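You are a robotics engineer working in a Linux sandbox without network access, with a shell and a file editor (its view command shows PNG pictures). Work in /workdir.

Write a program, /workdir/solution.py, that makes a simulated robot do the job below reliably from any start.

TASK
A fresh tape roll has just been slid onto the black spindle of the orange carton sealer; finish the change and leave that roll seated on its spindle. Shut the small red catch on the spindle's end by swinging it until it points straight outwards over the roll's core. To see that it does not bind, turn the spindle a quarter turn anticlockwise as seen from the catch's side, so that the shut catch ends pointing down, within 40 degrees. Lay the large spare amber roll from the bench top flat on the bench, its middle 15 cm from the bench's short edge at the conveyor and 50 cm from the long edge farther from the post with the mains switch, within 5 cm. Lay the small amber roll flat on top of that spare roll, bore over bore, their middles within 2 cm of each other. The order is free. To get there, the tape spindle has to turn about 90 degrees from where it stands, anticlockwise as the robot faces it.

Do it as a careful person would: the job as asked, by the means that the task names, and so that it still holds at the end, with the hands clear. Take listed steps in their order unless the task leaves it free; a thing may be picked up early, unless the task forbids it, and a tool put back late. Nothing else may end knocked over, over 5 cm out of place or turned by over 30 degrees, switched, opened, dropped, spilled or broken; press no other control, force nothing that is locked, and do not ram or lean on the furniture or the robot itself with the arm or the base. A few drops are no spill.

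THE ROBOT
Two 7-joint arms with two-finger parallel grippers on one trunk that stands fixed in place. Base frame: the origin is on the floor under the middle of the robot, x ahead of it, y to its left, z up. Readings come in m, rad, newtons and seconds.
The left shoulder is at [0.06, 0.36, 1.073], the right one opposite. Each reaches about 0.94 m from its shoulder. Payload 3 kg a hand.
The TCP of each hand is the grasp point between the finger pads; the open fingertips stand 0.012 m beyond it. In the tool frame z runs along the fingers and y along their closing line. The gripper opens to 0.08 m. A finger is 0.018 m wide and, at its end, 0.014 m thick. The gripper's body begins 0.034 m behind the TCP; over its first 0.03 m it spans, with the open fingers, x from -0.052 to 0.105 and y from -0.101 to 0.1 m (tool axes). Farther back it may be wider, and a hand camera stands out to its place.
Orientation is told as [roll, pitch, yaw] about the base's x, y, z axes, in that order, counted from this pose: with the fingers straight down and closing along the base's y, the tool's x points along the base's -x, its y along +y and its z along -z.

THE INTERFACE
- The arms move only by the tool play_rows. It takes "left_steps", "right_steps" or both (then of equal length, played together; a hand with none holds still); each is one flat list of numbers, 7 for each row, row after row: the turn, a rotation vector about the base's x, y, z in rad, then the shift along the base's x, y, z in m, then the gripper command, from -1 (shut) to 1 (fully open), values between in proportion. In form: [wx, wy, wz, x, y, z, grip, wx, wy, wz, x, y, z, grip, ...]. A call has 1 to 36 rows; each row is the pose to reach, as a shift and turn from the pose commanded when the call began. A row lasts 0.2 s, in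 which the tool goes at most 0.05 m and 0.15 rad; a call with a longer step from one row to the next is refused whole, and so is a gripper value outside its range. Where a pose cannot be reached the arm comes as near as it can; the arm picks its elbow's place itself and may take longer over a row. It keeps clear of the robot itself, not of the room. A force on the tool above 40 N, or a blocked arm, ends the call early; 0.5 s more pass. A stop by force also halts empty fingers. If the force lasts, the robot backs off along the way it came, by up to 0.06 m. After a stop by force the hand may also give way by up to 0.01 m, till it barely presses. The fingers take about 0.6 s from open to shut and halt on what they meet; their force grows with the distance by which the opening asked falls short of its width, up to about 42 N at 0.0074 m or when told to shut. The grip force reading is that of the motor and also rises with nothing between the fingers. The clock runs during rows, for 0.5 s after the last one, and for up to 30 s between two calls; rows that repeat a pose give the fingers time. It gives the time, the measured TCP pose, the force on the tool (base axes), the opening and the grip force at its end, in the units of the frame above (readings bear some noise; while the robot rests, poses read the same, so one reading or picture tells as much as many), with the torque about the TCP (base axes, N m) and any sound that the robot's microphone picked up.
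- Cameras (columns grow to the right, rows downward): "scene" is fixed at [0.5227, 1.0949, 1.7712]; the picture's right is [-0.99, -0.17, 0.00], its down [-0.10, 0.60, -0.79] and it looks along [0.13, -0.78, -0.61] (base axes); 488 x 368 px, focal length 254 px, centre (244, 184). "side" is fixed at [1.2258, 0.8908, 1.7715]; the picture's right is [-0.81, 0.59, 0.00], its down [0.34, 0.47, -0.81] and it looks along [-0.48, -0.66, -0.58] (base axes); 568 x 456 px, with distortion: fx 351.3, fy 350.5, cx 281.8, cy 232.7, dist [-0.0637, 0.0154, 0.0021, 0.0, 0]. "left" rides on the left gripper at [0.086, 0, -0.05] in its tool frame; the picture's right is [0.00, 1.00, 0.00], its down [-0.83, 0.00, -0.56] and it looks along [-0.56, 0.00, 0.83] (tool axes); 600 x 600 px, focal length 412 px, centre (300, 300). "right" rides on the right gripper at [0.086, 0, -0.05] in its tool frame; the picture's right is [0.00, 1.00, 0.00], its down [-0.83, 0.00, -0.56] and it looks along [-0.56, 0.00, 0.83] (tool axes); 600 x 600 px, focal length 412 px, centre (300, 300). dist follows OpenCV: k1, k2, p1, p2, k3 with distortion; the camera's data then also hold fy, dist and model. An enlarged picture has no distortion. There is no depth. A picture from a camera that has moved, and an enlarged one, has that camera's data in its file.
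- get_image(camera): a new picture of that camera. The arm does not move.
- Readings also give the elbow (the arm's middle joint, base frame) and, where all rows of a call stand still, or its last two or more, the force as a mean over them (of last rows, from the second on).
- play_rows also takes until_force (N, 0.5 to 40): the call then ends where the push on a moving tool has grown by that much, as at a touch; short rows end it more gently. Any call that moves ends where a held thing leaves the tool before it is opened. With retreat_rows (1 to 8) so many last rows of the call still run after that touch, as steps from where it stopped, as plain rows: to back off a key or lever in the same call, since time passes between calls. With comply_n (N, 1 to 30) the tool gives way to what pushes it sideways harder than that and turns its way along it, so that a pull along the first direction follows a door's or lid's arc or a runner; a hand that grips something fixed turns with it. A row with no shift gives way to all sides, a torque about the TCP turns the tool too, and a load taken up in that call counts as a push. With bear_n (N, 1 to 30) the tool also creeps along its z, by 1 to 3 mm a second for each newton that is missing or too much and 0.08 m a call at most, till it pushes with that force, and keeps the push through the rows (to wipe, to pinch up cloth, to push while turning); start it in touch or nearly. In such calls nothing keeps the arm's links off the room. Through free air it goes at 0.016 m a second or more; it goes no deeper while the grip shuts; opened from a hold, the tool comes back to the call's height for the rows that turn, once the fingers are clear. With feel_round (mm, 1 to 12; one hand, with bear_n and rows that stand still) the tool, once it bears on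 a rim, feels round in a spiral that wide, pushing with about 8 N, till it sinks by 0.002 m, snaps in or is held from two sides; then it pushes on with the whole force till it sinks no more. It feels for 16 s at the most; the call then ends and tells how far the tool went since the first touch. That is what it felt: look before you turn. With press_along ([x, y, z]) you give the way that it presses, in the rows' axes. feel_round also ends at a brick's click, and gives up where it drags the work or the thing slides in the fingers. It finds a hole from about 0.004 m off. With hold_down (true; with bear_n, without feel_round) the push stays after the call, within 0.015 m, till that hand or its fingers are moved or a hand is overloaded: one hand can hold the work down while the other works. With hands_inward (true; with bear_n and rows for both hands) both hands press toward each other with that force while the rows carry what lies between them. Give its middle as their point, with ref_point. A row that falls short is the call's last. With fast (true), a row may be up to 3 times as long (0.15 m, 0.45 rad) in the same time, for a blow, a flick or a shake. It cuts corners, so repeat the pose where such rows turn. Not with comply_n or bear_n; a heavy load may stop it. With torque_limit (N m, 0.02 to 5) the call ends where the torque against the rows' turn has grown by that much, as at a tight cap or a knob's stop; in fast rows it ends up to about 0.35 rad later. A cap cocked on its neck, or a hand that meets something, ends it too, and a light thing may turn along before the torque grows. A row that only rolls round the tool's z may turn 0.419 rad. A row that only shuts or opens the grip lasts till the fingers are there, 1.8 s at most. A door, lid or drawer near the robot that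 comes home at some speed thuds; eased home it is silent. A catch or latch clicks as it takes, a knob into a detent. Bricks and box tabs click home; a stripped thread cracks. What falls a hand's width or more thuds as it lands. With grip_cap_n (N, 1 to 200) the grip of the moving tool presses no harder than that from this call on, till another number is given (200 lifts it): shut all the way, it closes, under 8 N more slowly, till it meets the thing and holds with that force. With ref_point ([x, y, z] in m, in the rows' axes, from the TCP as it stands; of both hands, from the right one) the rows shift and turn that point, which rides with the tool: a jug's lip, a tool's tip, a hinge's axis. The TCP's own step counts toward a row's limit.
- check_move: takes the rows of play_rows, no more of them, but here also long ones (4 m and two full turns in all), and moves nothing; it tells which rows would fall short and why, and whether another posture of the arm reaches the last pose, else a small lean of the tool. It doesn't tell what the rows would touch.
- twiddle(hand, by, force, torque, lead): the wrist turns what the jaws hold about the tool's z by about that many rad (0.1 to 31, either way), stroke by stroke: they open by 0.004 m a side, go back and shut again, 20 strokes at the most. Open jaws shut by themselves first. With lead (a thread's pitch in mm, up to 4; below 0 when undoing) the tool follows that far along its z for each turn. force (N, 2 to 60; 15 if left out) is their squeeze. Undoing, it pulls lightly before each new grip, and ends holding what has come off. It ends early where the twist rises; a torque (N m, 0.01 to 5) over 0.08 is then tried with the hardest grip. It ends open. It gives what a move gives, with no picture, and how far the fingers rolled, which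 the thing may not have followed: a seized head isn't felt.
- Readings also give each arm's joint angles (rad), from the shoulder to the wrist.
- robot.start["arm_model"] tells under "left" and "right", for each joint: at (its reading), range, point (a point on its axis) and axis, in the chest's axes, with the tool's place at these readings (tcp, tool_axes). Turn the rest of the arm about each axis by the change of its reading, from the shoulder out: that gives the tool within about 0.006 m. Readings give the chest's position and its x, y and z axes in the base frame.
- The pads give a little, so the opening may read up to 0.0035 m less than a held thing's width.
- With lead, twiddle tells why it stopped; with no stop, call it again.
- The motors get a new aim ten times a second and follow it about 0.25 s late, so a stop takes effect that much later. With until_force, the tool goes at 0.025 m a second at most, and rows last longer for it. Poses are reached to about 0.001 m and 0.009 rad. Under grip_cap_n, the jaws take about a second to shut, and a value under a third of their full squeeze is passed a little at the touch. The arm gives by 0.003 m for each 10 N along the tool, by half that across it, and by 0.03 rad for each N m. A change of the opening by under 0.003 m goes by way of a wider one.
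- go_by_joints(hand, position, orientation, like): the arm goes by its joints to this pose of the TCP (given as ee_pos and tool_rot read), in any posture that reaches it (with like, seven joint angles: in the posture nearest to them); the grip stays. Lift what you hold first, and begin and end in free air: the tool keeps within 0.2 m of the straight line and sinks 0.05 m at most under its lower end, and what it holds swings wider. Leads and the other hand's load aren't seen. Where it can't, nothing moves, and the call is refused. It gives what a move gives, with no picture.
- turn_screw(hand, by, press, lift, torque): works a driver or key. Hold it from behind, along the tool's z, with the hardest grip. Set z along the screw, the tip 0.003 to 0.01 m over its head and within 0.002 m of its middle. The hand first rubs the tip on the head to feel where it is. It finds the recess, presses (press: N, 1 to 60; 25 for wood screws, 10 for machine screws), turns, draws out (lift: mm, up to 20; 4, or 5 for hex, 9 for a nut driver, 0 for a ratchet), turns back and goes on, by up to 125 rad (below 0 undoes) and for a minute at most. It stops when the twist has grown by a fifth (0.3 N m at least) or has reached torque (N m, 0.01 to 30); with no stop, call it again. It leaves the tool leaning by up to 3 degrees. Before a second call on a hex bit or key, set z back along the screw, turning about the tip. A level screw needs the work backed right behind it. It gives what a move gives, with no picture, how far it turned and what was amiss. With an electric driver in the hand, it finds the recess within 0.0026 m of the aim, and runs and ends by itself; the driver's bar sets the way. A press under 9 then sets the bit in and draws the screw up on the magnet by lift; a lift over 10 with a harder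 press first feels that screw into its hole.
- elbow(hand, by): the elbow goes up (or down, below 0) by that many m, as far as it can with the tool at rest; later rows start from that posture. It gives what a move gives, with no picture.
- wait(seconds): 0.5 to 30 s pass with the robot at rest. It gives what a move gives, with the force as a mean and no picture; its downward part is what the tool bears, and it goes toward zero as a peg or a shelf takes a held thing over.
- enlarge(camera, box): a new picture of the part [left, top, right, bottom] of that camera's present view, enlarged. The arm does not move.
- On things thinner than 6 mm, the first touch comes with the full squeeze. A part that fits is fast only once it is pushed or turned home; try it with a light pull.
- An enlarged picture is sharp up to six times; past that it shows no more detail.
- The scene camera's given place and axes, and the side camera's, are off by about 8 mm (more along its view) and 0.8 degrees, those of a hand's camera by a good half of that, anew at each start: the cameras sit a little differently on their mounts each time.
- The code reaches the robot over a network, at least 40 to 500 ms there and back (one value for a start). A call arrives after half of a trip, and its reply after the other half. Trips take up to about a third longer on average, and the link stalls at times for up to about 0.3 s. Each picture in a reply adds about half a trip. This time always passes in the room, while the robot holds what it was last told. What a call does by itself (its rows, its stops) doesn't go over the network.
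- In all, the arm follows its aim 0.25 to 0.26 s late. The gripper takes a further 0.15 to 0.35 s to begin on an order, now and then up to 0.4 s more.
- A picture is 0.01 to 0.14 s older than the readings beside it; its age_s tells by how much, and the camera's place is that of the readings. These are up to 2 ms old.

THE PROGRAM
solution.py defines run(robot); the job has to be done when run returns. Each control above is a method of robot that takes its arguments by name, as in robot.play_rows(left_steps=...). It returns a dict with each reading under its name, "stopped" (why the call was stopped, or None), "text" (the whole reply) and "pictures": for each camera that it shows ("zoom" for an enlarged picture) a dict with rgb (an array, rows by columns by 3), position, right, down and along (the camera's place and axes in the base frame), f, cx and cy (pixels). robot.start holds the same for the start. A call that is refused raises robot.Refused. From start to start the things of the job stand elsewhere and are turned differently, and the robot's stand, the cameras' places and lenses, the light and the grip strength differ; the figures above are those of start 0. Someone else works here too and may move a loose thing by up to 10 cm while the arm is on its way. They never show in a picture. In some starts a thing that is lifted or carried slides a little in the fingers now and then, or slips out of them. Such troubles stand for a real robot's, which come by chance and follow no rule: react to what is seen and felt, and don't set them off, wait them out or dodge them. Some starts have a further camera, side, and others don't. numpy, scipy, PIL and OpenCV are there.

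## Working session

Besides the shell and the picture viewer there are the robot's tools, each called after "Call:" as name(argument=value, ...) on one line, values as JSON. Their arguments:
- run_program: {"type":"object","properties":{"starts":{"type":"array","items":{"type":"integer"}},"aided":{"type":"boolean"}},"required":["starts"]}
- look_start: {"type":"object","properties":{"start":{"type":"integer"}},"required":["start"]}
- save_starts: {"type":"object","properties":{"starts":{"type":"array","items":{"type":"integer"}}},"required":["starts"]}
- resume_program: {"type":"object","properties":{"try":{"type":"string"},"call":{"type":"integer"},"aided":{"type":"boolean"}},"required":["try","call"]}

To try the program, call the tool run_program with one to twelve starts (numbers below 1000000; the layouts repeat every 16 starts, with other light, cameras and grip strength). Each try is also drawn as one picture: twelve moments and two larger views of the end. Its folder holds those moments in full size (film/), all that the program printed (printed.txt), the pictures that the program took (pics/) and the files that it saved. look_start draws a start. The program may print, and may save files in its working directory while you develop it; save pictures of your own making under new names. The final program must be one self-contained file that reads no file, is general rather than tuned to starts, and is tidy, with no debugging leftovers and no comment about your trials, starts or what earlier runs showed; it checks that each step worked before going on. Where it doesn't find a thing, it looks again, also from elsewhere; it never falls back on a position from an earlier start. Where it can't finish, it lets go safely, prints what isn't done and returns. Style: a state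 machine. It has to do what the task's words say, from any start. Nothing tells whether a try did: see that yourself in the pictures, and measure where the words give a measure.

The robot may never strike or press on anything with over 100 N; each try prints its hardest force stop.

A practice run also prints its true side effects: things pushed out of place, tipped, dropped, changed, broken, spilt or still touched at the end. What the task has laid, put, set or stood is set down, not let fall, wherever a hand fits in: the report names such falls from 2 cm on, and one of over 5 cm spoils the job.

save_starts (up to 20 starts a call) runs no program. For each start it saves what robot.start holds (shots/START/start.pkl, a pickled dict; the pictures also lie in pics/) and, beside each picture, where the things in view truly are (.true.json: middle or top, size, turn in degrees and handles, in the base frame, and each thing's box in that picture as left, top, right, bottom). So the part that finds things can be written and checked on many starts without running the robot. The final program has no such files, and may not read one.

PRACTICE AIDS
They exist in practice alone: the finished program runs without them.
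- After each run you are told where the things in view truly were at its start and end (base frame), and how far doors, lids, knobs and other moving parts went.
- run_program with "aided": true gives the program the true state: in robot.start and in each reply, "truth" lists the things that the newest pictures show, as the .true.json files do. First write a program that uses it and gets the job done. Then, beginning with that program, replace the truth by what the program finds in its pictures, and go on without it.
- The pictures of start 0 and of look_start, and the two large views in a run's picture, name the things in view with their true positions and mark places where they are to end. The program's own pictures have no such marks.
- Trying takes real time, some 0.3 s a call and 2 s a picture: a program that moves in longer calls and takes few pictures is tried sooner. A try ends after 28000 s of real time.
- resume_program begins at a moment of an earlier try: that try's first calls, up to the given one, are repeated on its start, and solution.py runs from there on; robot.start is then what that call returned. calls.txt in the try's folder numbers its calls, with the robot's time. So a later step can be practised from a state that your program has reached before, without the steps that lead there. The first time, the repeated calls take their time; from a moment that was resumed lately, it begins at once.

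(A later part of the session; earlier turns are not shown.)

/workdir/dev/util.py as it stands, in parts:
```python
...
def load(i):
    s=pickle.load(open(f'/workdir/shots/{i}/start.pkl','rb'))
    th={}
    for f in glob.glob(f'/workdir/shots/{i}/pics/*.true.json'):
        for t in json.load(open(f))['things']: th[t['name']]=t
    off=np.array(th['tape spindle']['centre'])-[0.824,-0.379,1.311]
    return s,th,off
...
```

```bash
cd /workdir; cat dev/util.py dev/base.py dev/kin.py dev/t1.py dev/mont.py; cat solution.py
```

```text
import pickle, json, glob, numpy as np, cv2
from PIL import Image
def load(i):
    s=pickle.load(open(f'/workdir/shots/{i}/start.pkl','rb'))
    th={}
    for f in glob.glob(f'/workdir/shots/{i}/pics/*.true.json'):
        for t in json.load(open(f))['things']: th[t['name']]=t
    off=np.array(th['tape spindle']['centre'])-[0.824,-0.379,1.311]
    return s,th,off
def loadpic(path):
    c=json.load(open(path.replace('.png','.json')))
    c={k:(np.array(v) if isinstance(v,list) else v) for k,v in c.items()}
    c['rgb']=np.array(Image.open(path).convert('RGB'))
    return c
def ray(c,u,v):
    d=c['along']+c['right']*(u-c['cx'])/c['f']+c['down']*(v-c['cy'])/c['f']
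    return d/np.linalg.norm(d)
def proj(c,P):
    d=np.asarray(P)-c['position']
    z=d@c['along']
    return np.stack([c['cx']+c['f']*(d@c['right'])/z,c['cy']+c['f']*(d@c['down'])/z],-1)
def hit(c,u,v,axis,val):
    d=ray(c,u,v); t=(val-c['position'][axis])/d[axis]
    return c['position']+t*d
def tri(obs):
    A=np.zeros((3,3));b=np.zeros(3)
    for o,d in obs:
        M=np.eye(3)-np.outer(d,d);A+=M;b+=M@o
    p=np.linalg.solve(A,b)
    return p,[np.linalg.norm(np.cross(p-o,d)) for o,d in obs]
import numpy as np, cv2
from scipy.spatial.transform import Rotation as Rot
np.set_printoptions(precision=4,suppress=True,linewidth=200)
R0=np.diag([-1.,1,-1])
def axes(rpy): return Rot.from_euler('xyz',rpy).as_matrix()@R0
def rv(v): return Rot.from_rotvec(v).as_matrix()
class Arm:
    def __init__(s,robot,name):
        s.robot=robot;s.name=name;s.read(robot.start);s.grip=float(np.clip(s.gap/0.04-1,-1,1))
    def read(s,r):
        n=s.name;s.r=r
        s.pos=np.array(r[n+'_ee_pos']);s.R=axes(r[n+'_tool_rot']);s.gap=r[n+'_finger_gap'];s.F=np.array(r[n+'_ft_force']);s.M=np.array(r[n+'_moment']);s.q=np.array(r[n+'_joint angles'])
    def show(s,tag=''):
        r=s.r;n=s.name
        print(tag,n,'t',r['time_s'],'pos',s.pos,'rot',r[n+'_tool_rot'],'F',s.F,'M',s.M,'gap',s.gap,'gf',r[n+'_finger_force'],'q',s.q,'elb',r[n+'_elbow'],'stop',r['stopped'],list(r.get('pictures',{})))
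    def play(s,rows,**k):
        r=s.robot.play_rows(**{s.name+'_steps':[float(x) for row in rows for x in row]},**k);s.read(r);return r
    def go(s,pos=None,R=None,grip=None,step=0.03,turn=0.12,hold=0,**k):
        pos=s.pos if pos is None else np.array(pos,float);R=s.R if R is None else R
        if grip is not None:s.grip=grip
        d=pos-s.pos;w=Rot.from_matrix(R@s.R.T).as_rotvec()
        n=int(max(1,np.ceil(np.linalg.norm(d)/step),np.ceil(np.linalg.norm(w)/turn)))
        n=min(n,36-hold)
        rows=[np.r_[w*i/n,d*i/n,s.grip] for i in range(1,n+1)]
        rows+=[rows[-1]]*hold
        r=s.play(rows,**k);s.show('go');return r
def truth(r): return {t['name']:t for t in r.get('truth',[])}
from util import *
from scipy.spatial.transform import Rotation as Rot
from scipy.optimize import least_squares
s0=load(0)[0]
CH=np.array([0,0,1.073])
def fk(hand,q,pts=False):
    m=s0['arm_model'][hand]
    R=np.eye(3);t=np.zeros(3);P=[]
    for a,p,ax,qq in zip(m['at'],m['point'],m['axis'],q):
        ax=np.array(ax)/np.linalg.norm(ax);p=np.array(p)
        P.append(R@p+t+CH)
        Rj=Rot.from_rotvec(ax*(qq-a)).as_matrix()
        t=t+R@(p-Rj@p);R=R@Rj
    pos=R@np.array(m['tcp'])+t+CH
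    A=R@np.array(m['tool_axes']).T
    return (pos,A,np.array(P)) if pts else (pos,A)
R0=np.diag([-1.,1,-1])
def ik(hand,pos,A,q0):
    m=s0['arm_model'][hand];lo,hi=np.array(m['range']).T
    def f(q):
        p,B=fk(hand,q)
        return np.r_[p-pos,0.3*Rot.from_matrix(B@A.T).as_rotvec(),1e-3*(q-q0)]
    r=least_squares(f,np.clip(q0,lo+1e-3,hi-1e-3),bounds=(lo,hi))
    return r.x,np.linalg.norm(r.fun[:6])
if __name__=='__main__':
    np.set_printoptions(precision=3,suppress=True,linewidth=200)
    q0=np.array([0,1.0,0,1.0,0,1.0,0])
    # wrist distance for grips: azimuth a of grip point from near side, tilt about closing axis
    sh=np.array([.06,.36,1.073])
    for name,rad,z in [('large',.0715,.745),('small',.0465,.793)]:
      for goal in [(0.88,0.47),(0.93,0.47),(0.93,0.42)]:
        print(name,goal)
        for a in [0,30,45,60,90]:
            row=[]
            for tilt in [0,10,20,30,45]:
                out=np.array([-np.cos(np.radians(a)),np.sin(np.radians(a))*-1,0])
                pos=np.r_[goal,z]+rad*out
                tang=np.cross([0,0,1],out); 
                if tang[0]<0: tang=-tang
                zt=np.cos(np.radians(tilt))*np.array([0,0,-1])+np.sin(np.radians(tilt))*tang
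                w=pos-0.207*zt
                v=w-sh; al=v@zt; pr=np.sqrt(v@v-al*al)-0.088
                row.append(np.hypot(al,pr))
            print('  ',a,np.array(row))
    print(fk('left',s0['left_joint angles'],True))
from part1 import *
import util,time,glob
np.set_printoptions(precision=4,suppress=True,linewidth=200)
Z=np.zeros(6)
V=[View(util.loadpic(f'/workdir/runs/003_start0/pics/{n}_right.png'),.08,Z) for n in ['004','006','009','011','014','016']]
t=time.time()
f=find_large_face(V[0],-AHEAD,[np.array([x,-.38,1.33]) for x in np.arange(.66,1.05,.02)],.25);print(f,time.time()-t)
S=[]
for v in V:
    g=find_large_face(v,f.normal,[f.centre],.05);print(g.centre,g.normal);S.append((v,g))
m,F,q=calibrate(S,5);print(m,F,q,time.time()-t)
for vs in [V]+[[v] for v in V]:
    s=find_catch(vs,F[LARGE]);print(s.pivot,s.angle/DEG,s.opening/DEG,s.turn_left/DEG)
print(time.time()-t)
V=[View(util.loadpic(f'/workdir/runs/005_start1/pics/{n}_left.png'),.08,Z) for n in ['004','006','009']]
f=find_large_face(V[0],UP,[np.array([.7,.5,z]) for z in np.arange(.6,.95,.025)],.45);print(f,time.time()-t)
S=[]
for v in V:
    for roll in (LARGE,SMALL):
        for sc,g in face_candidates(v,roll,np.r_[.7,.5,f.centre[2]],UP,.45,2):
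            g,q=fit_face(v,g,3);print(roll.name,sc,g.centre,q)
            if q>.8:S.append((v,g));break
m,F,q=calibrate(S,3);print(m,F,q,time.time()-t)
np.save('/tmp/m1.npy',m)
for n,gap,c in [('012',.08,[.66,.408,.764]),('014',.08,[.66,.408,.764]),('018',.067,[.659,.41,.764]),('020',.067,[.659,.411,.784]),('029',.08,[.935,.47,.764]),('035',.044,[.694,.685,.764]),('037',.044,[.694,.685,.764]),('041',.017,[.696,.686,.764]),('043',.017,[.695,.689,.831]),('046',.017,[.93,.471,.831]),('052',.044,[.93,.47,.812]),('054',.044,[.93,.47,.812])]:
    v=View(util.loadpic(f'/workdir/runs/005_start1/pics/{n}_left.png'),gap,m)
    roll=LARGE if n<'030' else SMALL
    for fr in (2,3,5):
        g,q=fit_face(v,Face(roll,np.array(c)+[.003,-.002,0],UP),fr);print(n,fr,(g.centre-c)*1e3,g.normal[:2],round(q,2),end=' | ')
    print()
    if n>='046':
        g,q=fit_face(v,Face(LARGE,np.array([.932,.472,.764]),UP),2,True);print('  large rim',g.centre,q)
import sys,glob
from PIL import Image, ImageDraw
def mont(files,out,cols=3,size=600):
    rows=(len(files)+cols-1)//cols
    M=Image.new('RGB',(cols*size,rows*size))
    for i,f in enumerate(files):
        im=Image.open(f).convert('RGB');k=size/max(im.size);im=im.resize((int(im.width*k),int(im.height*k)),Image.LANCZOS)
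        ImageDraw.Draw(im).text((3,3),'/'.join(f.split('/')[-3:]),fill=(0,255,0))
        M.paste(im,((i%cols)*size,(i//cols)*size))
    M.save(out)
if __name__=='__main__':
    mont(sys.argv[3:],'/workdir/pics/a.png',int(sys.argv[1]),int(sys.argv[2]))
import numpy as np, cv2
from scipy.spatial.transform import Rotation as Rot
np.set_printoptions(precision=4,suppress=True,linewidth=200)
R0=np.diag([-1.,1,-1])
def axes(rpy): return Rot.from_euler('xyz',rpy).as_matrix()@R0
def rv(v): return Rot.from_rotvec(v).as_matrix()
class Arm:
    def __init__(s,robot,name):
        s.robot=robot;s.name=name;s.read(robot.start);s.grip=float(np.clip(s.gap/0.04-1,-1,1))
    def read(s,r):
        n=s.name;s.r=r
        s.pos=np.array(r[n+'_ee_pos']);s.R=axes(r[n+'_tool_rot']);s.gap=r[n+'_finger_gap'];s.F=np.array(r[n+'_ft_force']);s.M=np.array(r[n+'_moment']);s.q=np.array(r[n+'_joint angles'])
    def show(s,tag=''):
        r=s.r;n=s.name
        print(tag,n,'t',r['time_s'],'pos',s.pos,'rot',r[n+'_tool_rot'],'F',s.F,'M',s.M,'gap',s.gap,'gf',r[n+'_finger_force'],'q',s.q,'elb',r[n+'_elbow'],'stop',r['stopped'],list(r.get('pictures',{})))
    def play(s,rows,**k):
        r=s.robot.play_rows(**{s.name+'_steps':[float(x) for row in rows for x in row]},**k);s.read(r);return r
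    def go(s,pos=None,R=None,grip=None,step=0.03,turn=0.12,hold=0,**k):
        pos=s.pos if pos is None else np.array(pos,float);R=s.R if R is None else R
        if grip is not None:s.grip=grip
        d=pos-s.pos;w=Rot.from_matrix(R@s.R.T).as_rotvec()
        n=int(max(1,np.ceil(np.linalg.norm(d)/step),np.ceil(np.linalg.norm(w)/turn)))
        n=min(n,36-hold)
        rows=[np.r_[w*i/n,d*i/n,s.grip] for i in range(1,n+1)]
        rows+=[rows[-1]]*hold
        r=s.play(rows,**k);s.show('go');return r
def truth(r): return {t['name']:t for t in r.get('truth',[])}
UP=np.array([0,0,1.])
def unit(a): return np.array([np.cos(a),np.sin(a),0])
def grip_axes(out,tilt):
    t=unit(out-np.pi/2);z=-np.cos(tilt)*UP+np.sin(tilt)*t;x=np.cos(tilt)*t+np.sin(tilt)*UP
    return np.array([x,np.cross(z,x),z]).T
def look_pose(target,R,d):
    along=R@np.array([-.562,0,.827]);return target-d*along-R@np.array([.086,0,-.05])
def st(robot):
    r=robot.get_image(camera='left');T=truth(r)
    for n in ('spare machine tape roll','hand tape roll'):
        if n in T: print('   ',n,T[n]['centre'],T[n]['tilt'],T[n]['foot_top_z'])
    return T
def run(robot):
    L=Arm(robot,'left');R=Arm(robot,'right')
    T=truth(robot.start);big=np.array(T['spare machine tape roll']['centre']);sm=np.array(T['hand tape roll']['centre'])
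    off=np.array(T['tape spindle']['centre'])-[0.824,-0.379,1.311];goal=np.array([.88,.47,.74])+off
    L.go([L.pos[0],0.45,L.pos[2]])
    L.go([0.48,0.52,1.3]);st(robot)
    mid=(big+sm)/2
    A=rv([0,0,-1.2])@rv([0,0.25,0])@R0
    L.go(look_pose(mid,A,.5),A);st(robot)
    G=grip_axes(np.radians(135),np.radians(25))
    L.go(look_pose(mid,G,.45),G);st(robot)
    for name,rad,op,z in (('spare machine tape roll',.0715,1,0),('hand tape roll',.0465,0.1,.048)):
        T=st(robot);c=np.array(T[name]['centre'])
        g=c+unit(np.radians(135))*rad+UP*(0.024-0.013)
        L.go(g+UP*0.1,G,grip=op);T=st(robot)
        c=np.array(T[name]['centre']);g=c+unit(np.radians(135))*rad+UP*(0.024-0.013)
        L.go(g+UP*0.04,G);st(robot)
        L.go(g,G,step=.005,until_force=6)
        L.go(grip=-1,hold=3);st(robot)
        L.go(L.pos+UP*(0.02+z),step=.005,hold=2);st(robot)
        p=goal+unit(np.radians(135))*rad+UP*(0.011+z)
        L.go(p+UP*.02,G,step=.015,hold=2);st(robot)
        L.go(p-UP*.01,step=.003,until_force=8,hold=0);st(robot)
        L.go(grip=op,hold=3)
        L.go(L.pos+UP*.05,step=.01);st(robot)
        L.go(L.pos+[-.1,0,.15]);st(robot)
    robot.get_image(camera='side')
```

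```bash
cd /workdir; ls runs/005_start1/pics | head -80 | tr '\n' ' '; python3 dev/mont.py 3 600 runs/005_start1/pics/004_left.png runs/005_start1/pics/006_left.png runs/005_start1/pics/009_left.png runs/005_start1/pics/014_left.png runs/005_start1/pics/046_left.png runs/005_start1/pics/054_left.png
```

```text
000_left.json 000_left.png 000_right.json 000_right.png 000_scene.json 000_scene.png 000_side.json 000_side.png 004_left.json 004_left.png 006_left.json 006_left.png 009_left.json 009_left.png 010_left.json 010_left.png 012_left.json 012_left.png 014_left.json 014_left.png 018_left.json 018_left.png 020_left.json 020_left.png 023_left.json 023_left.png 025_left.json 025_left.png 029_left.json 029_left.png 031_left.json 031_left.png 032_left.json 032_left.png 035_left.json 035_left.png 037_left.json 037_left.png 041_left.json 041_left.png 043_left.json 043_left.png 046_left.json 046_left.png 048_left.json 048_left.png 052_left.json 052_left.png 054_left.json 054_left.png 055_side.json 055_side.png 
```

View /workdir/pics/a.png

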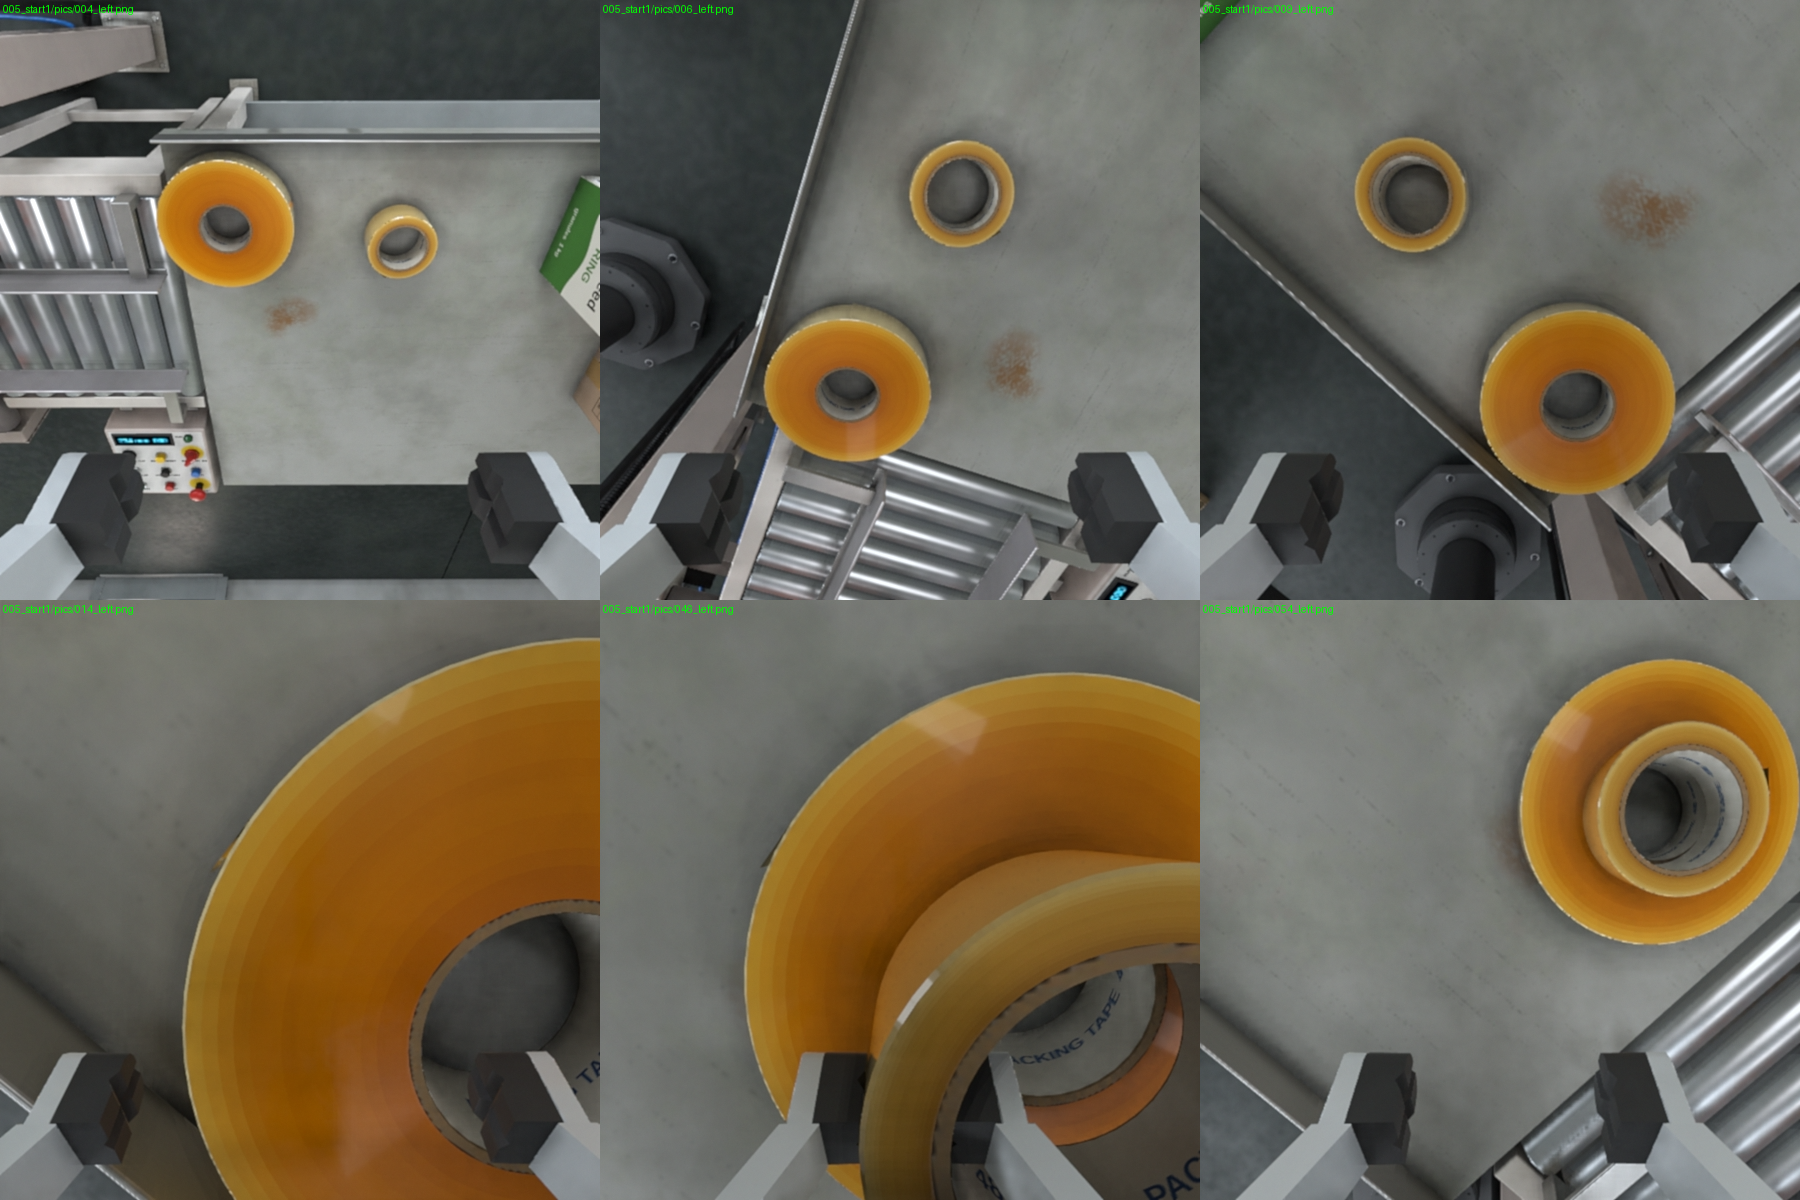

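View /workdir/start0/pics/000_side.png

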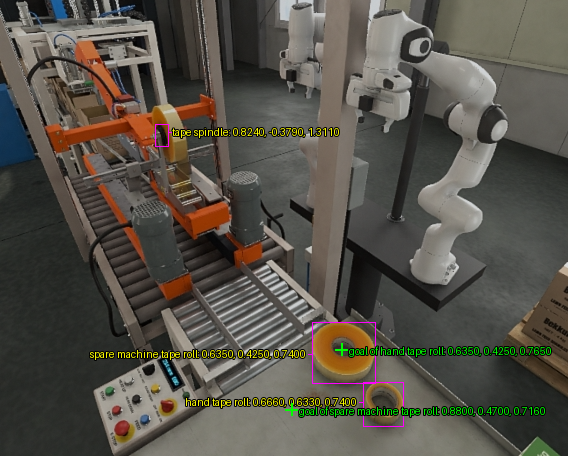

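```bash
cd /workdir; cut -c1-330 runs/004_start0/printed.txt | head -30; python3 -c "
import pickle,numpy as np
np.set_printoptions(precision=3,suppress=True)
s=pickle.load(open('shots/0/start.pkl','rb'))
print(s.keys())
for h in ('left','right'):
    m=s['arm_model'][h]
    for k in m: print(h,k,np.array(m[k]).tolist())
"; cat runs/004_start0/calls.txt | cut -c1-200
```

```text
go right t 2.6 pos [ 0.376  -0.3806  1.4343] rot [0.001, 0.0, 0.001] F [-0.6  0.8 -0.4] M [-0.01  0.01  0.05] gap 0.0799 gf 0.2 q [ 0.232 -0.496 -0.166  1.574 -0.086  2.056  0.044] elb [-0.0136, -0.3924, 1.3901] stop None []
joints right t 6.9 pos [ 0.5801 -0.3795  1.3102] rot [0.409, -1.569, -0.41] F [ 0.2  0.1 -0.1] M [ 0.02  0.03 -0.01] gap 0.0799 gf 0.0 q [ 1.004 -0.906 -0.902  2.375 -2.463  0.438  1.817] elb [-0.0035, -0.5749, 1.3071] stop None []
go right t 9.0 pos [ 0.7344 -0.3589  1.3163] rot [1.59, -1.398, -1.592] F [-0.4 -0.2 -0.1] M [ 0.02 -0.01  0.02] gap 0.0236 gf 0.1 q [ 1.703 -1.023 -1.295  1.951 -2.506  0.6    1.707] elb [0.1746, -0.6037, 1.2556] stop None []
['stopped', 'text', 'taken', 'truth', 'pictures']
[ 0.086   0.0001 -0.0495] [-0.5622  0.0005  0.827 ] [0.003  1.     0.0013]
wait right t 10.9 pos [ 0.7344 -0.3591  1.3165] rot [1.585, -1.398, -1.586] F [-0.5 -0.2 -0.3] M [-0.01 -0.03 -0.03] gap 0.0236 gf 0.1 q [ 1.702 -1.023 -1.295  1.951 -2.505  0.599  1.705] elb [0.1705, -0.603, 1.2575] stop None []
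[ 0.0863  0.0003 -0.0494] [-0.5631 -0.0002  0.8264] [0.003  1.     0.0022]
[ 0.0863  0.0002 -0.0495] [-0.5632 -0.0002  0.8264] [0.0031 1.     0.0023]
go right t 13.7 pos [ 0.7648 -0.3578  1.3172] rot [1.583, -1.398, -1.585] F [ 0.8  1.  -1. ] M [-0.01  0.   -0.02] gap 0.0236 gf 0.1 q [ 1.806 -1.023 -1.358  1.84  -2.508  0.578  1.681] elb [0.201, -0.5947, 1.2532] stop None []
go right t 16.4 pos [ 0.7647 -0.3583  1.3171] rot [1.592, -1.398, -1.59] F [-0.1 -3.1 -0.6] M [0.   0.34 0.08] gap 0.0057 gf 25.5 q [ 1.806 -1.026 -1.358  1.838 -2.512  0.574  1.681] elb [0.201, -0.5947, 1.2532] stop None []
   catch 100.0 spindle 0.0 {'name': 'large tape roll', 'centre': [0.823, -0.379, 1.309], 'size': [0.21, 0.21, 0.048], 'yaw': 90.0, 'tilt': 90, 'foot_top_z': [1.204, 1.414]}
arc right t 18.9 pos [ 0.7647 -0.3552  1.3169] rot [-1.571, -1.297, 1.572] F [ 1.  -2.4  0.1] M [-0.01 -0.35  0.05] gap 0.0057 gf 25.2 q [ 1.778 -0.85  -1.424  1.81  -2.505  0.482  1.403] elb [0.1874, -0.5689, 1.2918] stop None []

   catch 74.4 spindle 0.1 {'name': 'large tape roll', 'centre': [0.823, -0.379, 1.309], 'size': [0.21, 0.21, 0.048], 'yaw': 90.0, 'tilt': 90, 'foot_top_z': [1.204, 1.414]}
arc right t 21.3 pos [ 0.7646 -0.353   1.3156] rot [-1.57, -0.854, 1.571] F [-0.4 -2.9  0.5] M [ 0.03  0.19 -0.19] gap 0.0057 gf 25.1 q [ 1.763 -0.681 -1.494  1.782 -2.529  0.398  1.152] elb [0.1783, -0.5357, 1.3227] stop None []

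   catch 49.1 spindle 0.2 {'name': 'large tape roll', 'centre': [0.823, -0.379, 1.309], 'size': [0.21, 0.21, 0.048], 'yaw': 90.0, 'tilt': 90, 'foot_top_z': [1.204, 1.414]}
arc right t 23.8 pos [ 0.7648 -0.3511  1.3132] rot [-1.571, -0.412, 1.571] F [ 0.5 -2.7  0.2] M [ 0.   -0.2   0.21] gap 0.0057 gf 25.3 q [ 1.766 -0.511 -1.576  1.752 -2.595  0.321  0.941] elb [0.1707, -0.4948, 1.3488] stop None []

   catch 23.7 spindle 0.2 {'name': 'large tape roll', 'centre': [0.823, -0.379, 1.309], 'size': [0.21, 0.21, 0.048], 'yaw': 90.0, 'tilt': 90, 'foot_top_z': [1.204, 1.414]}
arc right t 27.0 pos [ 0.7647 -0.3504  1.31  ] rot [-1.569, 0.03, 1.575] F [-2.   0.3 -2.4] M [ 0.2  -0.07  0.36] gap 0.0057 gf 25.0 q [ 1.801 -0.367 -1.672  1.726 -2.697  0.26   0.744] elb [0.1649, -0.4591, 1.3664] stop None []
, 1.0]]
heard: click
   catch -0.0 spindle 1.5 {'name': 'large tape roll', 'centre': [0.823, -0.378, 1.309], 'size': [0.21, 0.21, 0.048], 'yaw': 90.0, 'tilt': 90, 'foot_top_z': [1.204, 1.414]}
arc right t 29.5 pos [ 0.7646 -0.3545  1.2959] rot [-1.569, 0.551, 1.571] F [-1.4  0.2 -6.9] M [ 0.32 -0.02  0.03] gap 0.0057 gf 25.2 q [ 1.791 -0.389 -1.662  1.756 -2.733  0.29   0.237] elb [0.1691, -0.465, 1.3604] stop None []
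, 1.0]]
   catch -0.0 spindle 31.3 {'name': 'large tape roll', 'centre': [0.823, -0.379, 1.309], 'size': [0.21, 0.21, 0.048], 'yaw': 90.0, 'tilt': 90, 'foot_top_z': [1.165, 1.452]}
arc right t 32.0 pos [ 0.7645 -0.3656  1.2856] rot [-1.569, 1.075, 1.571] F [-2.3 -1.9 -7.4] M [0.28 0.   0.05] gap 0.0057 gf 25.4 q [ 1.768 -0.447 -1.635  1.778 -2.761  0.314 -0.318] elb [0.1673, -0.4821, 1.356] stop None []
, 1.0]]
   catch -0.0 spindle 61.4 {'name': 'large tape roll', 'centre': [0.823, -0.378, 1.309], 'size': [0.21, 0.21, 0.048], 'yaw': 90.0, 'tilt': 90, 'foot_top_z': [1.164, 1.454]}
dict_keys(['stopped', 'text', 'time_s', 'left_ee_pos', 'left_tool_rot', 'left_ft_force', 'left_moment', 'left_finger_gap', 'left_finger_force', 'left_joint angles', 'left_elbow', 'right_ee_pos', 'right_tool_rot', 'right_ft_force', 'right_moment', 'right_finger_gap', 'right_finger_force', 'right_joint angles', 'right_elbow', 'chest position', 'chest axes', 'pictures', 'arm_model'])
left at [0.09948, -0.2981, 0.16214, 1.41058, 0.05288, 2.02493, 0.27803]
left range [[-2.86234, 2.86234], [-1.72788, 1.72788], [-2.86234, 2.86234], [0.10472, 3.03687], [-2.86234, 2.86234], [-0.57596, 3.12414], [-3.64774, 2.07694]]
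left point [[0.06, 0.36, 0.0], [0.06, 0.36, 0.0], [-0.0324, 0.3692, 0.3021], [0.0438, 0.3482, 0.326], [0.3397, 0.2593, 0.5685], [0.3397, 0.2593, 0.5685], [0.4243, 0.2352, 0.4615]]
left axis [[0.0, 0.0, -1.0], [0.0993, 0.9951, 0.0], [0.2923, -0.0292, -0.9559], [0.2516, 0.9667, 0.0474], [-0.8642, 0.2464, -0.4387], [0.2742, 0.9617, 0.0], [0.0, 0.0, 1.0]]
left slides [False, False, False, False, False, False, False]
left tcp [0.4243, 0.2352, 0.3615]
left tool_axes [[-1.0, -0.0003, 0.0], [-0.0003, 1.0, 0.0], [0.0, 0.0, -1.0]]
right at [0.33144, -0.3358, 0.15045, 1.44601, 0.05498, 2.02737, 0.49742]
right range [[-2.86234, 2.86234], [-1.72788, 1.72788], [-2.86234, 2.86234], [0.10472, 3.03687], [-2.86234, 2.86234], [-0.57596, 3.12414], [-3.64774, 2.07694]]
right point [[0.06, -0.36, 0.0], [0.06, -0.36, 0.0], [-0.0385, -0.3939, 0.2983], [0.0303, -0.3571, 0.3252], [0.299, -0.2059, 0.5685], [0.299, -0.2059, 0.5685], [0.3764, -0.1639, 0.4615]]
right axis [[0.0, 0.0, 1.0], [-0.3255, 0.9456, 0.0], [-0.3117, -0.1073, 0.9441], [-0.4555, 0.8888, -0.0494], [0.7886, 0.4287, 0.4409], [-0.4776, 0.8786, 0.0], [0.0001, 0.0, -1.0]]
right slides [False, False, False, False, False, False, False]
right tcp [0.3764, -0.1639, 0.3615]
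right tool_axes [[-1.0, -0.0004, -0.0001], [-0.0004, 1.0, 0.0], [0.0001, 0.0, -1.0]]
1 2.6 s play_rows
2 6.9 s go_by_joints
3 9.0 s play_rows
4 9.3 s get_image
5 10.9 s wait
6 11.3 s get_image
7 13.7 s play_rows
8 16.4 s play_rows
9 16.8 s get_image
10 18.9 s play_rows
11 19.2 s get_image
12 21.3 s play_rows
13 21.7 s get_image
14 23.8 s play_rows
15 24.2 s get_image
16 27.0 s play_rows
17 27.4 s get_image
18 29.5 s play_rows
19 29.9 s get_image
20 32.0 s play_rows
21 32.3 s get_image
22 34.4 s play_rows
23 34.9 s get_image
24 38.1 s play_rows
25 40.2 s play_rows
26 40.6 s get_image
27 44.6 s wait
28 45.0 s get_image
```

```bash
cd /workdir; cut -c1-330 runs/005_start1/printed.txt | head -60
```

```text
go left t 2.7 pos [0.2988 0.4484 1.4616] rot [-0.004, 0.0, -0.002] F [ 1.2 -0.5 -0.1] M [ 0.05 -0.01 -0.01] gap 0.0799 gf 0.0 q [ 0.419 -0.648 -0.318  1.529 -0.234  2.222  0.016] elb [-0.0469, 0.4314, 1.3709] stop None []
go left t 5.1 pos [0.4785 0.5236 1.3   ] rot [-0.001, 0.003, 0.0] F [-0.5  0.1  0.8] M [ 0.   -0.02 -0.04] gap 0.0799 gf 0.0 q [ 0.473 -0.405 -0.644  1.799 -0.239  1.672 -0.155] elb [0.0268, 0.4307, 1.3893] stop None []
    spare machine tape roll [0.66, 0.408, 0.74] 0 [0.716, 0.764]
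    hand tape roll [0.694, 0.685, 0.74] 0 [0.716, 0.764]
go left t 8.9 pos [0.6427 0.6384 1.1425] rot [-0.002, 0.246, -1.199] F [-0.7  1.1 -0.1] M [0.01 0.01 0.  ] gap 0.0799 gf 0.0 q [ 0.349  0.384 -0.878  1.546  0.049  1.316 -1.698] elb [0.2404, 0.3651, 1.3465] stop None []
    spare machine tape roll [0.66, 0.408, 0.74] 0 [0.716, 0.764]
    hand tape roll [0.694, 0.685, 0.74] 0 [0.716, 0.764]
go left t 12.5 pos [0.6892 0.5553 1.1007] rot [0.003, 0.44, -2.353] F [ 1.4 -0.3 -0.1] M [ 0.    0.06 -0.04] gap 0.0799 gf 0.2 q [ 0.391  0.175 -0.689  1.948 -0.159  0.677 -2.519] elb [0.1902, 0.3651, 1.371] stop None []
    spare machine tape roll [0.66, 0.408, 0.74] 0 [0.716, 0.764]
    hand tape roll [0.694, 0.685, 0.74] 0 [0.716, 0.764]
    spare machine tape roll [0.66, 0.408, 0.74] 0 [0.716, 0.764]
    hand tape roll [0.694, 0.685, 0.74] 0 [0.716, 0.764]
go left t 15.6 pos [0.6091 0.4601 0.8514] rot [0.0, 0.431, -2.358] F [ 0.1  0.8 -0.2] M [-0.04  0.01 -0.01] gap 0.0799 gf 0.1 q [ 0.525  0.443 -0.674  2.402 -0.213  0.056 -2.201] elb [0.251, 0.3087, 1.3293] stop None []
    spare machine tape roll [0.66, 0.408, 0.74] 0 [0.716, 0.764]
    hand tape roll [0.694, 0.685, 0.74] 0 [0.716, 0.764]
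go left t 17.0 pos [0.6091 0.4567 0.7918] rot [-0.002, 0.438, -2.36] F [ 0.8  0.  -0.4] M [0.01 0.   0.01] gap 0.0799 gf 0.0 q [ 0.45   0.611 -0.583  2.36  -0.195 -0.068 -2.154] elb [0.2927, 0.2981, 1.2911] stop None []
    spare machine tape roll [0.66, 0.408, 0.74] 0 [0.716, 0.764]
    hand tape roll [0.694, 0.685, 0.74] 0 [0.716, 0.764]
go left t 19.6 pos [0.6091 0.4594 0.7513] rot [-0.004, 0.438, -2.36] F [0.  0.  0.3] M [0. 0. 0.] gap 0.0799 gf 0.0 q [ 0.4    0.726 -0.532  2.314 -0.192 -0.136 -2.124] elb [0.3186, 0.2976, 1.2613] stop None []
go left t 21.4 pos [0.6085 0.4589 0.7515] rot [0.004, 0.436, -2.365] F [-2.2 -1.9 -0.1] M [-0.7  -0.39 -0.58] gap 0.0678 gf 44.7 q [ 0.391  0.723 -0.525  2.318 -0.199 -0.145 -2.129] elb [0.3163, 0.2985, 1.2638] stop None []
    spare machine tape roll [0.659, 0.41, 0.74] 0 [0.716, 0.764]
    hand tape roll [0.694, 0.685, 0.74] 0 [0.716, 0.764]
go left t 23.7 pos [0.6081 0.46   0.7713] rot [-0.004, 0.437, -2.362] F [  0.    1.5 -12.5] M [ 0.61  0.68 -0.02] gap 0.0678 gf 44.8 q [ 0.417  0.665 -0.555  2.34  -0.209 -0.105 -2.133] elb [0.3068, 0.299, 1.2772] stop None []
    spare machine tape roll [0.659, 0.411, 0.76] 0 [0.735, 0.784]
    hand tape roll [0.694, 0.685, 0.74] 0 [0.716, 0.764]
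go left t 29.5 pos [0.8806 0.52   0.7703] rot [0.004, 0.434, -2.349] F [  0.6   0.  -12.9] M [0.6  0.67 0.01] gap 0.0678 gf 44.5 q [-0.005  1.262 -0.278  0.974 -0.042  0.586 -2.368] elb [0.3889, 0.3855, 1.0942] stop None []
    spare machine tape roll [0.932, 0.472, 0.759] 0 [0.735, 0.783]
    hand tape roll [0.694, 0.685, 0.74] 0 [0.716, 0.764]
go left t 32.3 pos [0.8797 0.5191 0.7516] rot [0.004, 0.434, -2.349] F [  0.4   0.2 -12.4] M [0.63 0.64 0.01] gap 0.0678 gf 45.0 q [-0.012  1.307 -0.272  0.937 -0.047  0.578 -2.356] elb [0.3848, 0.3872, 1.0761] stop stopped in row 10 (left hand): the force on the tool changed by as much as was asked; the commanded pose now lies 
    spare machine tape roll [0.931, 0.471, 0.74] 0 [0.716, 0.764]
    hand tape roll [0.694, 0.685, 0.74] 0 [0.716, 0.764]
go left t 34.8 pos [0.8811 0.52   0.7516] rot [0.004, 0.434, -2.349] F [-0.3  1.1 -0.3] M [ 0.02 -0.01 -0.02] gap 0.0801 gf 0.0 q [-0.017  1.318 -0.271  0.916 -0.047  0.588 -2.358] elb [0.3849, 0.3864, 1.0764] stop None []
go left t 36.6 pos [0.88  0.519 0.801] rot [0.004, 0.434, -2.349] F [ 0.7 -0.2 -0.5] M [-0.01  0.02  0.02] gap 0.0801 gf 0.0 q [-0.003  1.182 -0.267  1.038 -0.061  0.6   -2.37 ] elb [0.3839, 0.3861, 1.1187] stop None []
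    spare machine tape roll [0.935, 0.47, 0.74] 0 [0.716, 0.764]
    hand tape roll [0.694, 0.685, 0.74] 0 [0.716, 0.764]
go left t 38.9 pos [0.7787 0.5213 0.9496] rot [0.005, 0.434, -2.351] F [-0.3  0.9 -0.5] M [0.03 0.   0.02] gap 0.0801 gf 0.0 q [ 0.105  0.581 -0.342  1.726 -0.134  0.508 -2.396] elb [0.2968, 0.365, 1.2924] stop None []
    spare machine tape roll [0.935, 0.47, 0.74] 0 [0.716, 0.764]
    hand tape roll [0.694, 0.685, 0.74] 0 [0.716, 0.764]
    spare machine tape roll [0.935, 0.47, 0.74] 0 [0.716, 0.764]
    hand tape roll [0.694, 0.685, 0.74] 0 [0.716, 0.764]
go left t 42.4 pos [0.6608 0.7138 0.852 ] rot [0.0, 0.442, -2.351] F [-0.1  0.3  0.3] M [-0.01  0.03 -0.01] gap 0.0439 gf 0.0 q [-0.325  0.641 -0.213  1.934 -0.058  0.159 -2.766] elb [0.2962, 0.4579, 1.2788] stop None []
    spare machine tape roll [0.935, 0.47, 0.74] 0 [0.716, 0.764]
    hand tape roll [0.694, 0.685, 0.74] 0 [0.716, 0.764]
go left t 44.6 pos [0.6614 0.7188 0.7909] rot [0.002, 0.433, -2.36] F [ 0.1 -0.4  0.1] M [ 0.01 -0.03 -0.01] gap 0.0439 gf 0.0 q [-0.374  0.782 -0.171  1.869 -0.07   0.084 -2.763] elb [0.3157, 0.4751, 1.2389] stop None []
    spare machine tape roll [0.935, 0.47, 0.74] 0 [0.716, 0.764]
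    hand tape roll [0.694, 0.685, 0.74] 0 [0.716, 0.764]
go left t 47.0 pos [0.6627 0.7179 0.7515] rot [0.0, 0.44, -2.353] F [ 0.  -0.9 -0.5] M [0.09 0.04 0.06] gap 0.0439 gf 0.0 q [-0.365  0.88  -0.18   1.82  -0.073  0.031 -2.73 ] elb [0.3319, 0.4754, 1.2107] stop None []
go left t 48.8 pos [0.6626 0.7182 0.7519] rot [0.002, 0.44, -2.353] F [0.7 1.7 0.9] M [-0.12 -0.04  0.06] gap 0.0177 gf 45.2 q [-0.368  0.88  -0.178  1.822 -0.075  0.03  -2.731] elb [0.3296, 0.4805, 1.2129] stop None []
    spare machine tape roll [0.935, 0.47, 0.74] 0 [0.716, 0.764]
    hand tape roll [0.696, 0.686, 0.74] 0 [0.716, 0.764]
go left t 52.8 pos [0.6617 0.7203 0.8194] rot [-0.002, 0.44, -2.355] F [ 0.2  0.7 -1. ] M [0.08 0.04 0.02] gap 0.0177 gf 45.6 q [-0.351  0.721 -0.194  1.892 -0.058  0.119 -2.77 ] elb [0.3075, 0.4684, 1.2583] stop None []
    spare machine tape roll [0.935, 0.47, 0.74] 0 [0.716, 0.764]
    hand tape roll [0.695, 0.689, 0.807] 0 [0.783, 0.831]
go left t 58.6 pos [0.8978 0.5035 0.8193] rot [0.002, 0.431, -2.358] F [-0.2  0.6 -1.2] M [ 0.07  0.05 -0.01] gap 0.0177 gf 45.2 q [ 0.     1.23  -0.264  0.892 -0.052  0.703 -2.374] elb [0.3824, 0.3799, 1.1031] stop None []
    spare machine tape roll [0.935, 0.47, 0.74] 0 [0.716, 0.764]
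    hand tape roll [0.93, 0.471, 0.807] 1 [0.782, 0.832]
go left t 61.4 pos [0.8989 0.5023 0.7999] rot [0.003, 0.436, -2.359] F [ 0.   0.3 -0.2] M [ 0.08  0.01 -0.02] gap 0.0177 gf 45.4 q [-0.005  1.283 -0.26   0.845 -0.059  0.691 -2.36 ] elb [0.3846, 0.3853, 1.0856] stop stopped in row 10 (left hand): the force on the tool changed by as much as was asked; the commanded pose now lies 
    spare machine tape roll [0.935, 0.47, 0.74] 0 [0.716, 0.764]
    hand tape roll [0.932, 0.47, 0.788] 0 [0.764, 0.812]
go left t 63.4 pos [0.8973 0.5022 0.7999] rot [0.004, 0.438, -2.358] F [ 0.3 -0.2 -0.4] M [ 0.03 -0.02  0.04] gap 0.0438 gf 0.0 q [-0.002  1.272 -0.262  0.866 -0.061  0.682 -2.358] elb [0.3849, 0.3832, 1.092] stop None []
```

```bash
cd /workdir/dev; python3 -c "
from util import *
np.set_printoptions(precision=3,suppress=True)
for i in range(16):
    s,th,off=load(i)
    g=lambda n:(np.array(th[n]['centre'])-off) if n in th else None
    print(i,off,g('large tape roll'),th.get('tape roll catch',{}).get('now'),th['tape spindle'].get('now'),g('spare machine tape roll'),g('hand tape roll'),s['left_ee_pos'],s['right_ee_pos'])
"; grep -o 'stop stopped.*' /workdir/runs/005_start1/printed.txt | head -2
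```

```text
0 [0. 0. 0.] None 100.0 0.0 [0.635 0.425 0.74 ] [0.666 0.633 0.74 ] [0.4241, 0.2353, 1.4345] [0.3764, -0.1636, 1.4345]
1 [0.05 0.   0.  ] None 100.0 0.0 [0.61  0.408 0.74 ] [0.644 0.685 0.74 ] [0.2995, 0.1523, 1.4632] [0.3019, -0.5502, 1.4345]
2 [ 0.   -0.05  0.  ] None 100.0 0.0 [0.683 0.405 0.74 ] [0.594 0.617 0.74 ] [0.5304, 0.1789, 1.4345] [0.3196, -0.1032, 1.4732]
3 [ 0.   -0.05  0.  ] None 100.0 0.0 [0.644 0.463 0.74 ] [0.691 0.705 0.74 ] [0.3098, 0.1297, 1.4345] [0.2944, -0.5599, 1.4344]
4 [0.05 0.   0.  ] None 100.0 0.0 [0.683 0.422 0.74 ] [0.604 0.664 0.74 ] [0.4245, 0.2345, 1.4345] [0.302, -0.5501, 1.4544]
5 [ 0.   -0.05  0.  ] None 100.0 0.0 [0.751 0.495 0.74 ] [0.628 0.724 0.74 ] [0.4271, 0.2301, 1.4343] [0.315, -0.1165, 1.4346]
6 [ 0.05 -0.05  0.  ] None 100.0 0.0 [0.644 0.552 0.74 ] [0.658 0.802 0.74 ] [0.417, 0.2481, 1.4345] [0.3877, -0.1355, 1.4344]
7 [ 0.   -0.05  0.  ] None 100.0 0.0 [0.681 0.503 0.74 ] [0.665 0.785 0.74 ] [0.3111, 0.1268, 1.4344] [0.3189, -0.1049, 1.4346]
8 [ 0.   -0.05  0.  ] None 100.0 0.0 [0.66  0.534 0.74 ] [0.613 0.781 0.74 ] [0.31, 0.1289, 1.4841] [0.4731, -0.1086, 1.4347]
9 [ 0.   -0.05  0.  ] None 100.0 0.0 [0.658 0.427 0.74 ] [0.589 0.63  0.74 ] [0.4502, 0.1813, 1.4607] [0.3176, -0.1093, 1.4543]
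10 [0. 0. 0.] None 100.0 0.0 [0.722 0.446 0.74 ] [0.76  0.713 0.74 ] [0.3402, 0.2297, 1.4697] [0.316, -0.114, 1.4637]
11 [ 0.   -0.05  0.  ] None 100.0 0.0 [0.712 0.509 0.74 ] [0.611 0.758 0.74 ] [0.4395, 0.2057, 1.4343] [0.2988, -0.5544, 1.4345]
12 [ 0.   -0.05  0.  ] None 100.0 0.0 [0.633 0.487 0.74 ] [0.614 0.735 0.74 ] [0.3673, 0.1832, 1.4346] [0.3036, -0.1441, 1.4901]
13 [ 0.   -0.05  0.  ] None 100.0 0.0 [0.721 0.473 0.74 ] [0.758 0.745 0.74 ] [0.3092, 0.1311, 1.4345] [0.3138, -0.1202, 1.4658]
14 [ 0.   -0.05  0.  ] None 100.0 0.0 [0.595 0.448 0.74 ] [0.576 0.716 0.74 ] [0.4199, 0.2431, 1.4344] [0.2939, -0.5603, 1.4345]
15 [ 0.   -0.05  0.  ] None 100.0 0.0 [0.612 0.418 0.74 ] [0.539 0.668 0.74 ] [0.4386, 0.2078, 1.4345] [0.3176, -0.1103, 1.463]
stop stopped in row 10 (left hand): the force on the tool changed by as much as was asked; the commanded pose now lies on the row's line, as far along as the tool got []
stop stopped in row 10 (left hand): the force on the tool changed by as much as was asked; the commanded pose now lies on the row's line, as far along as the tool got []
```

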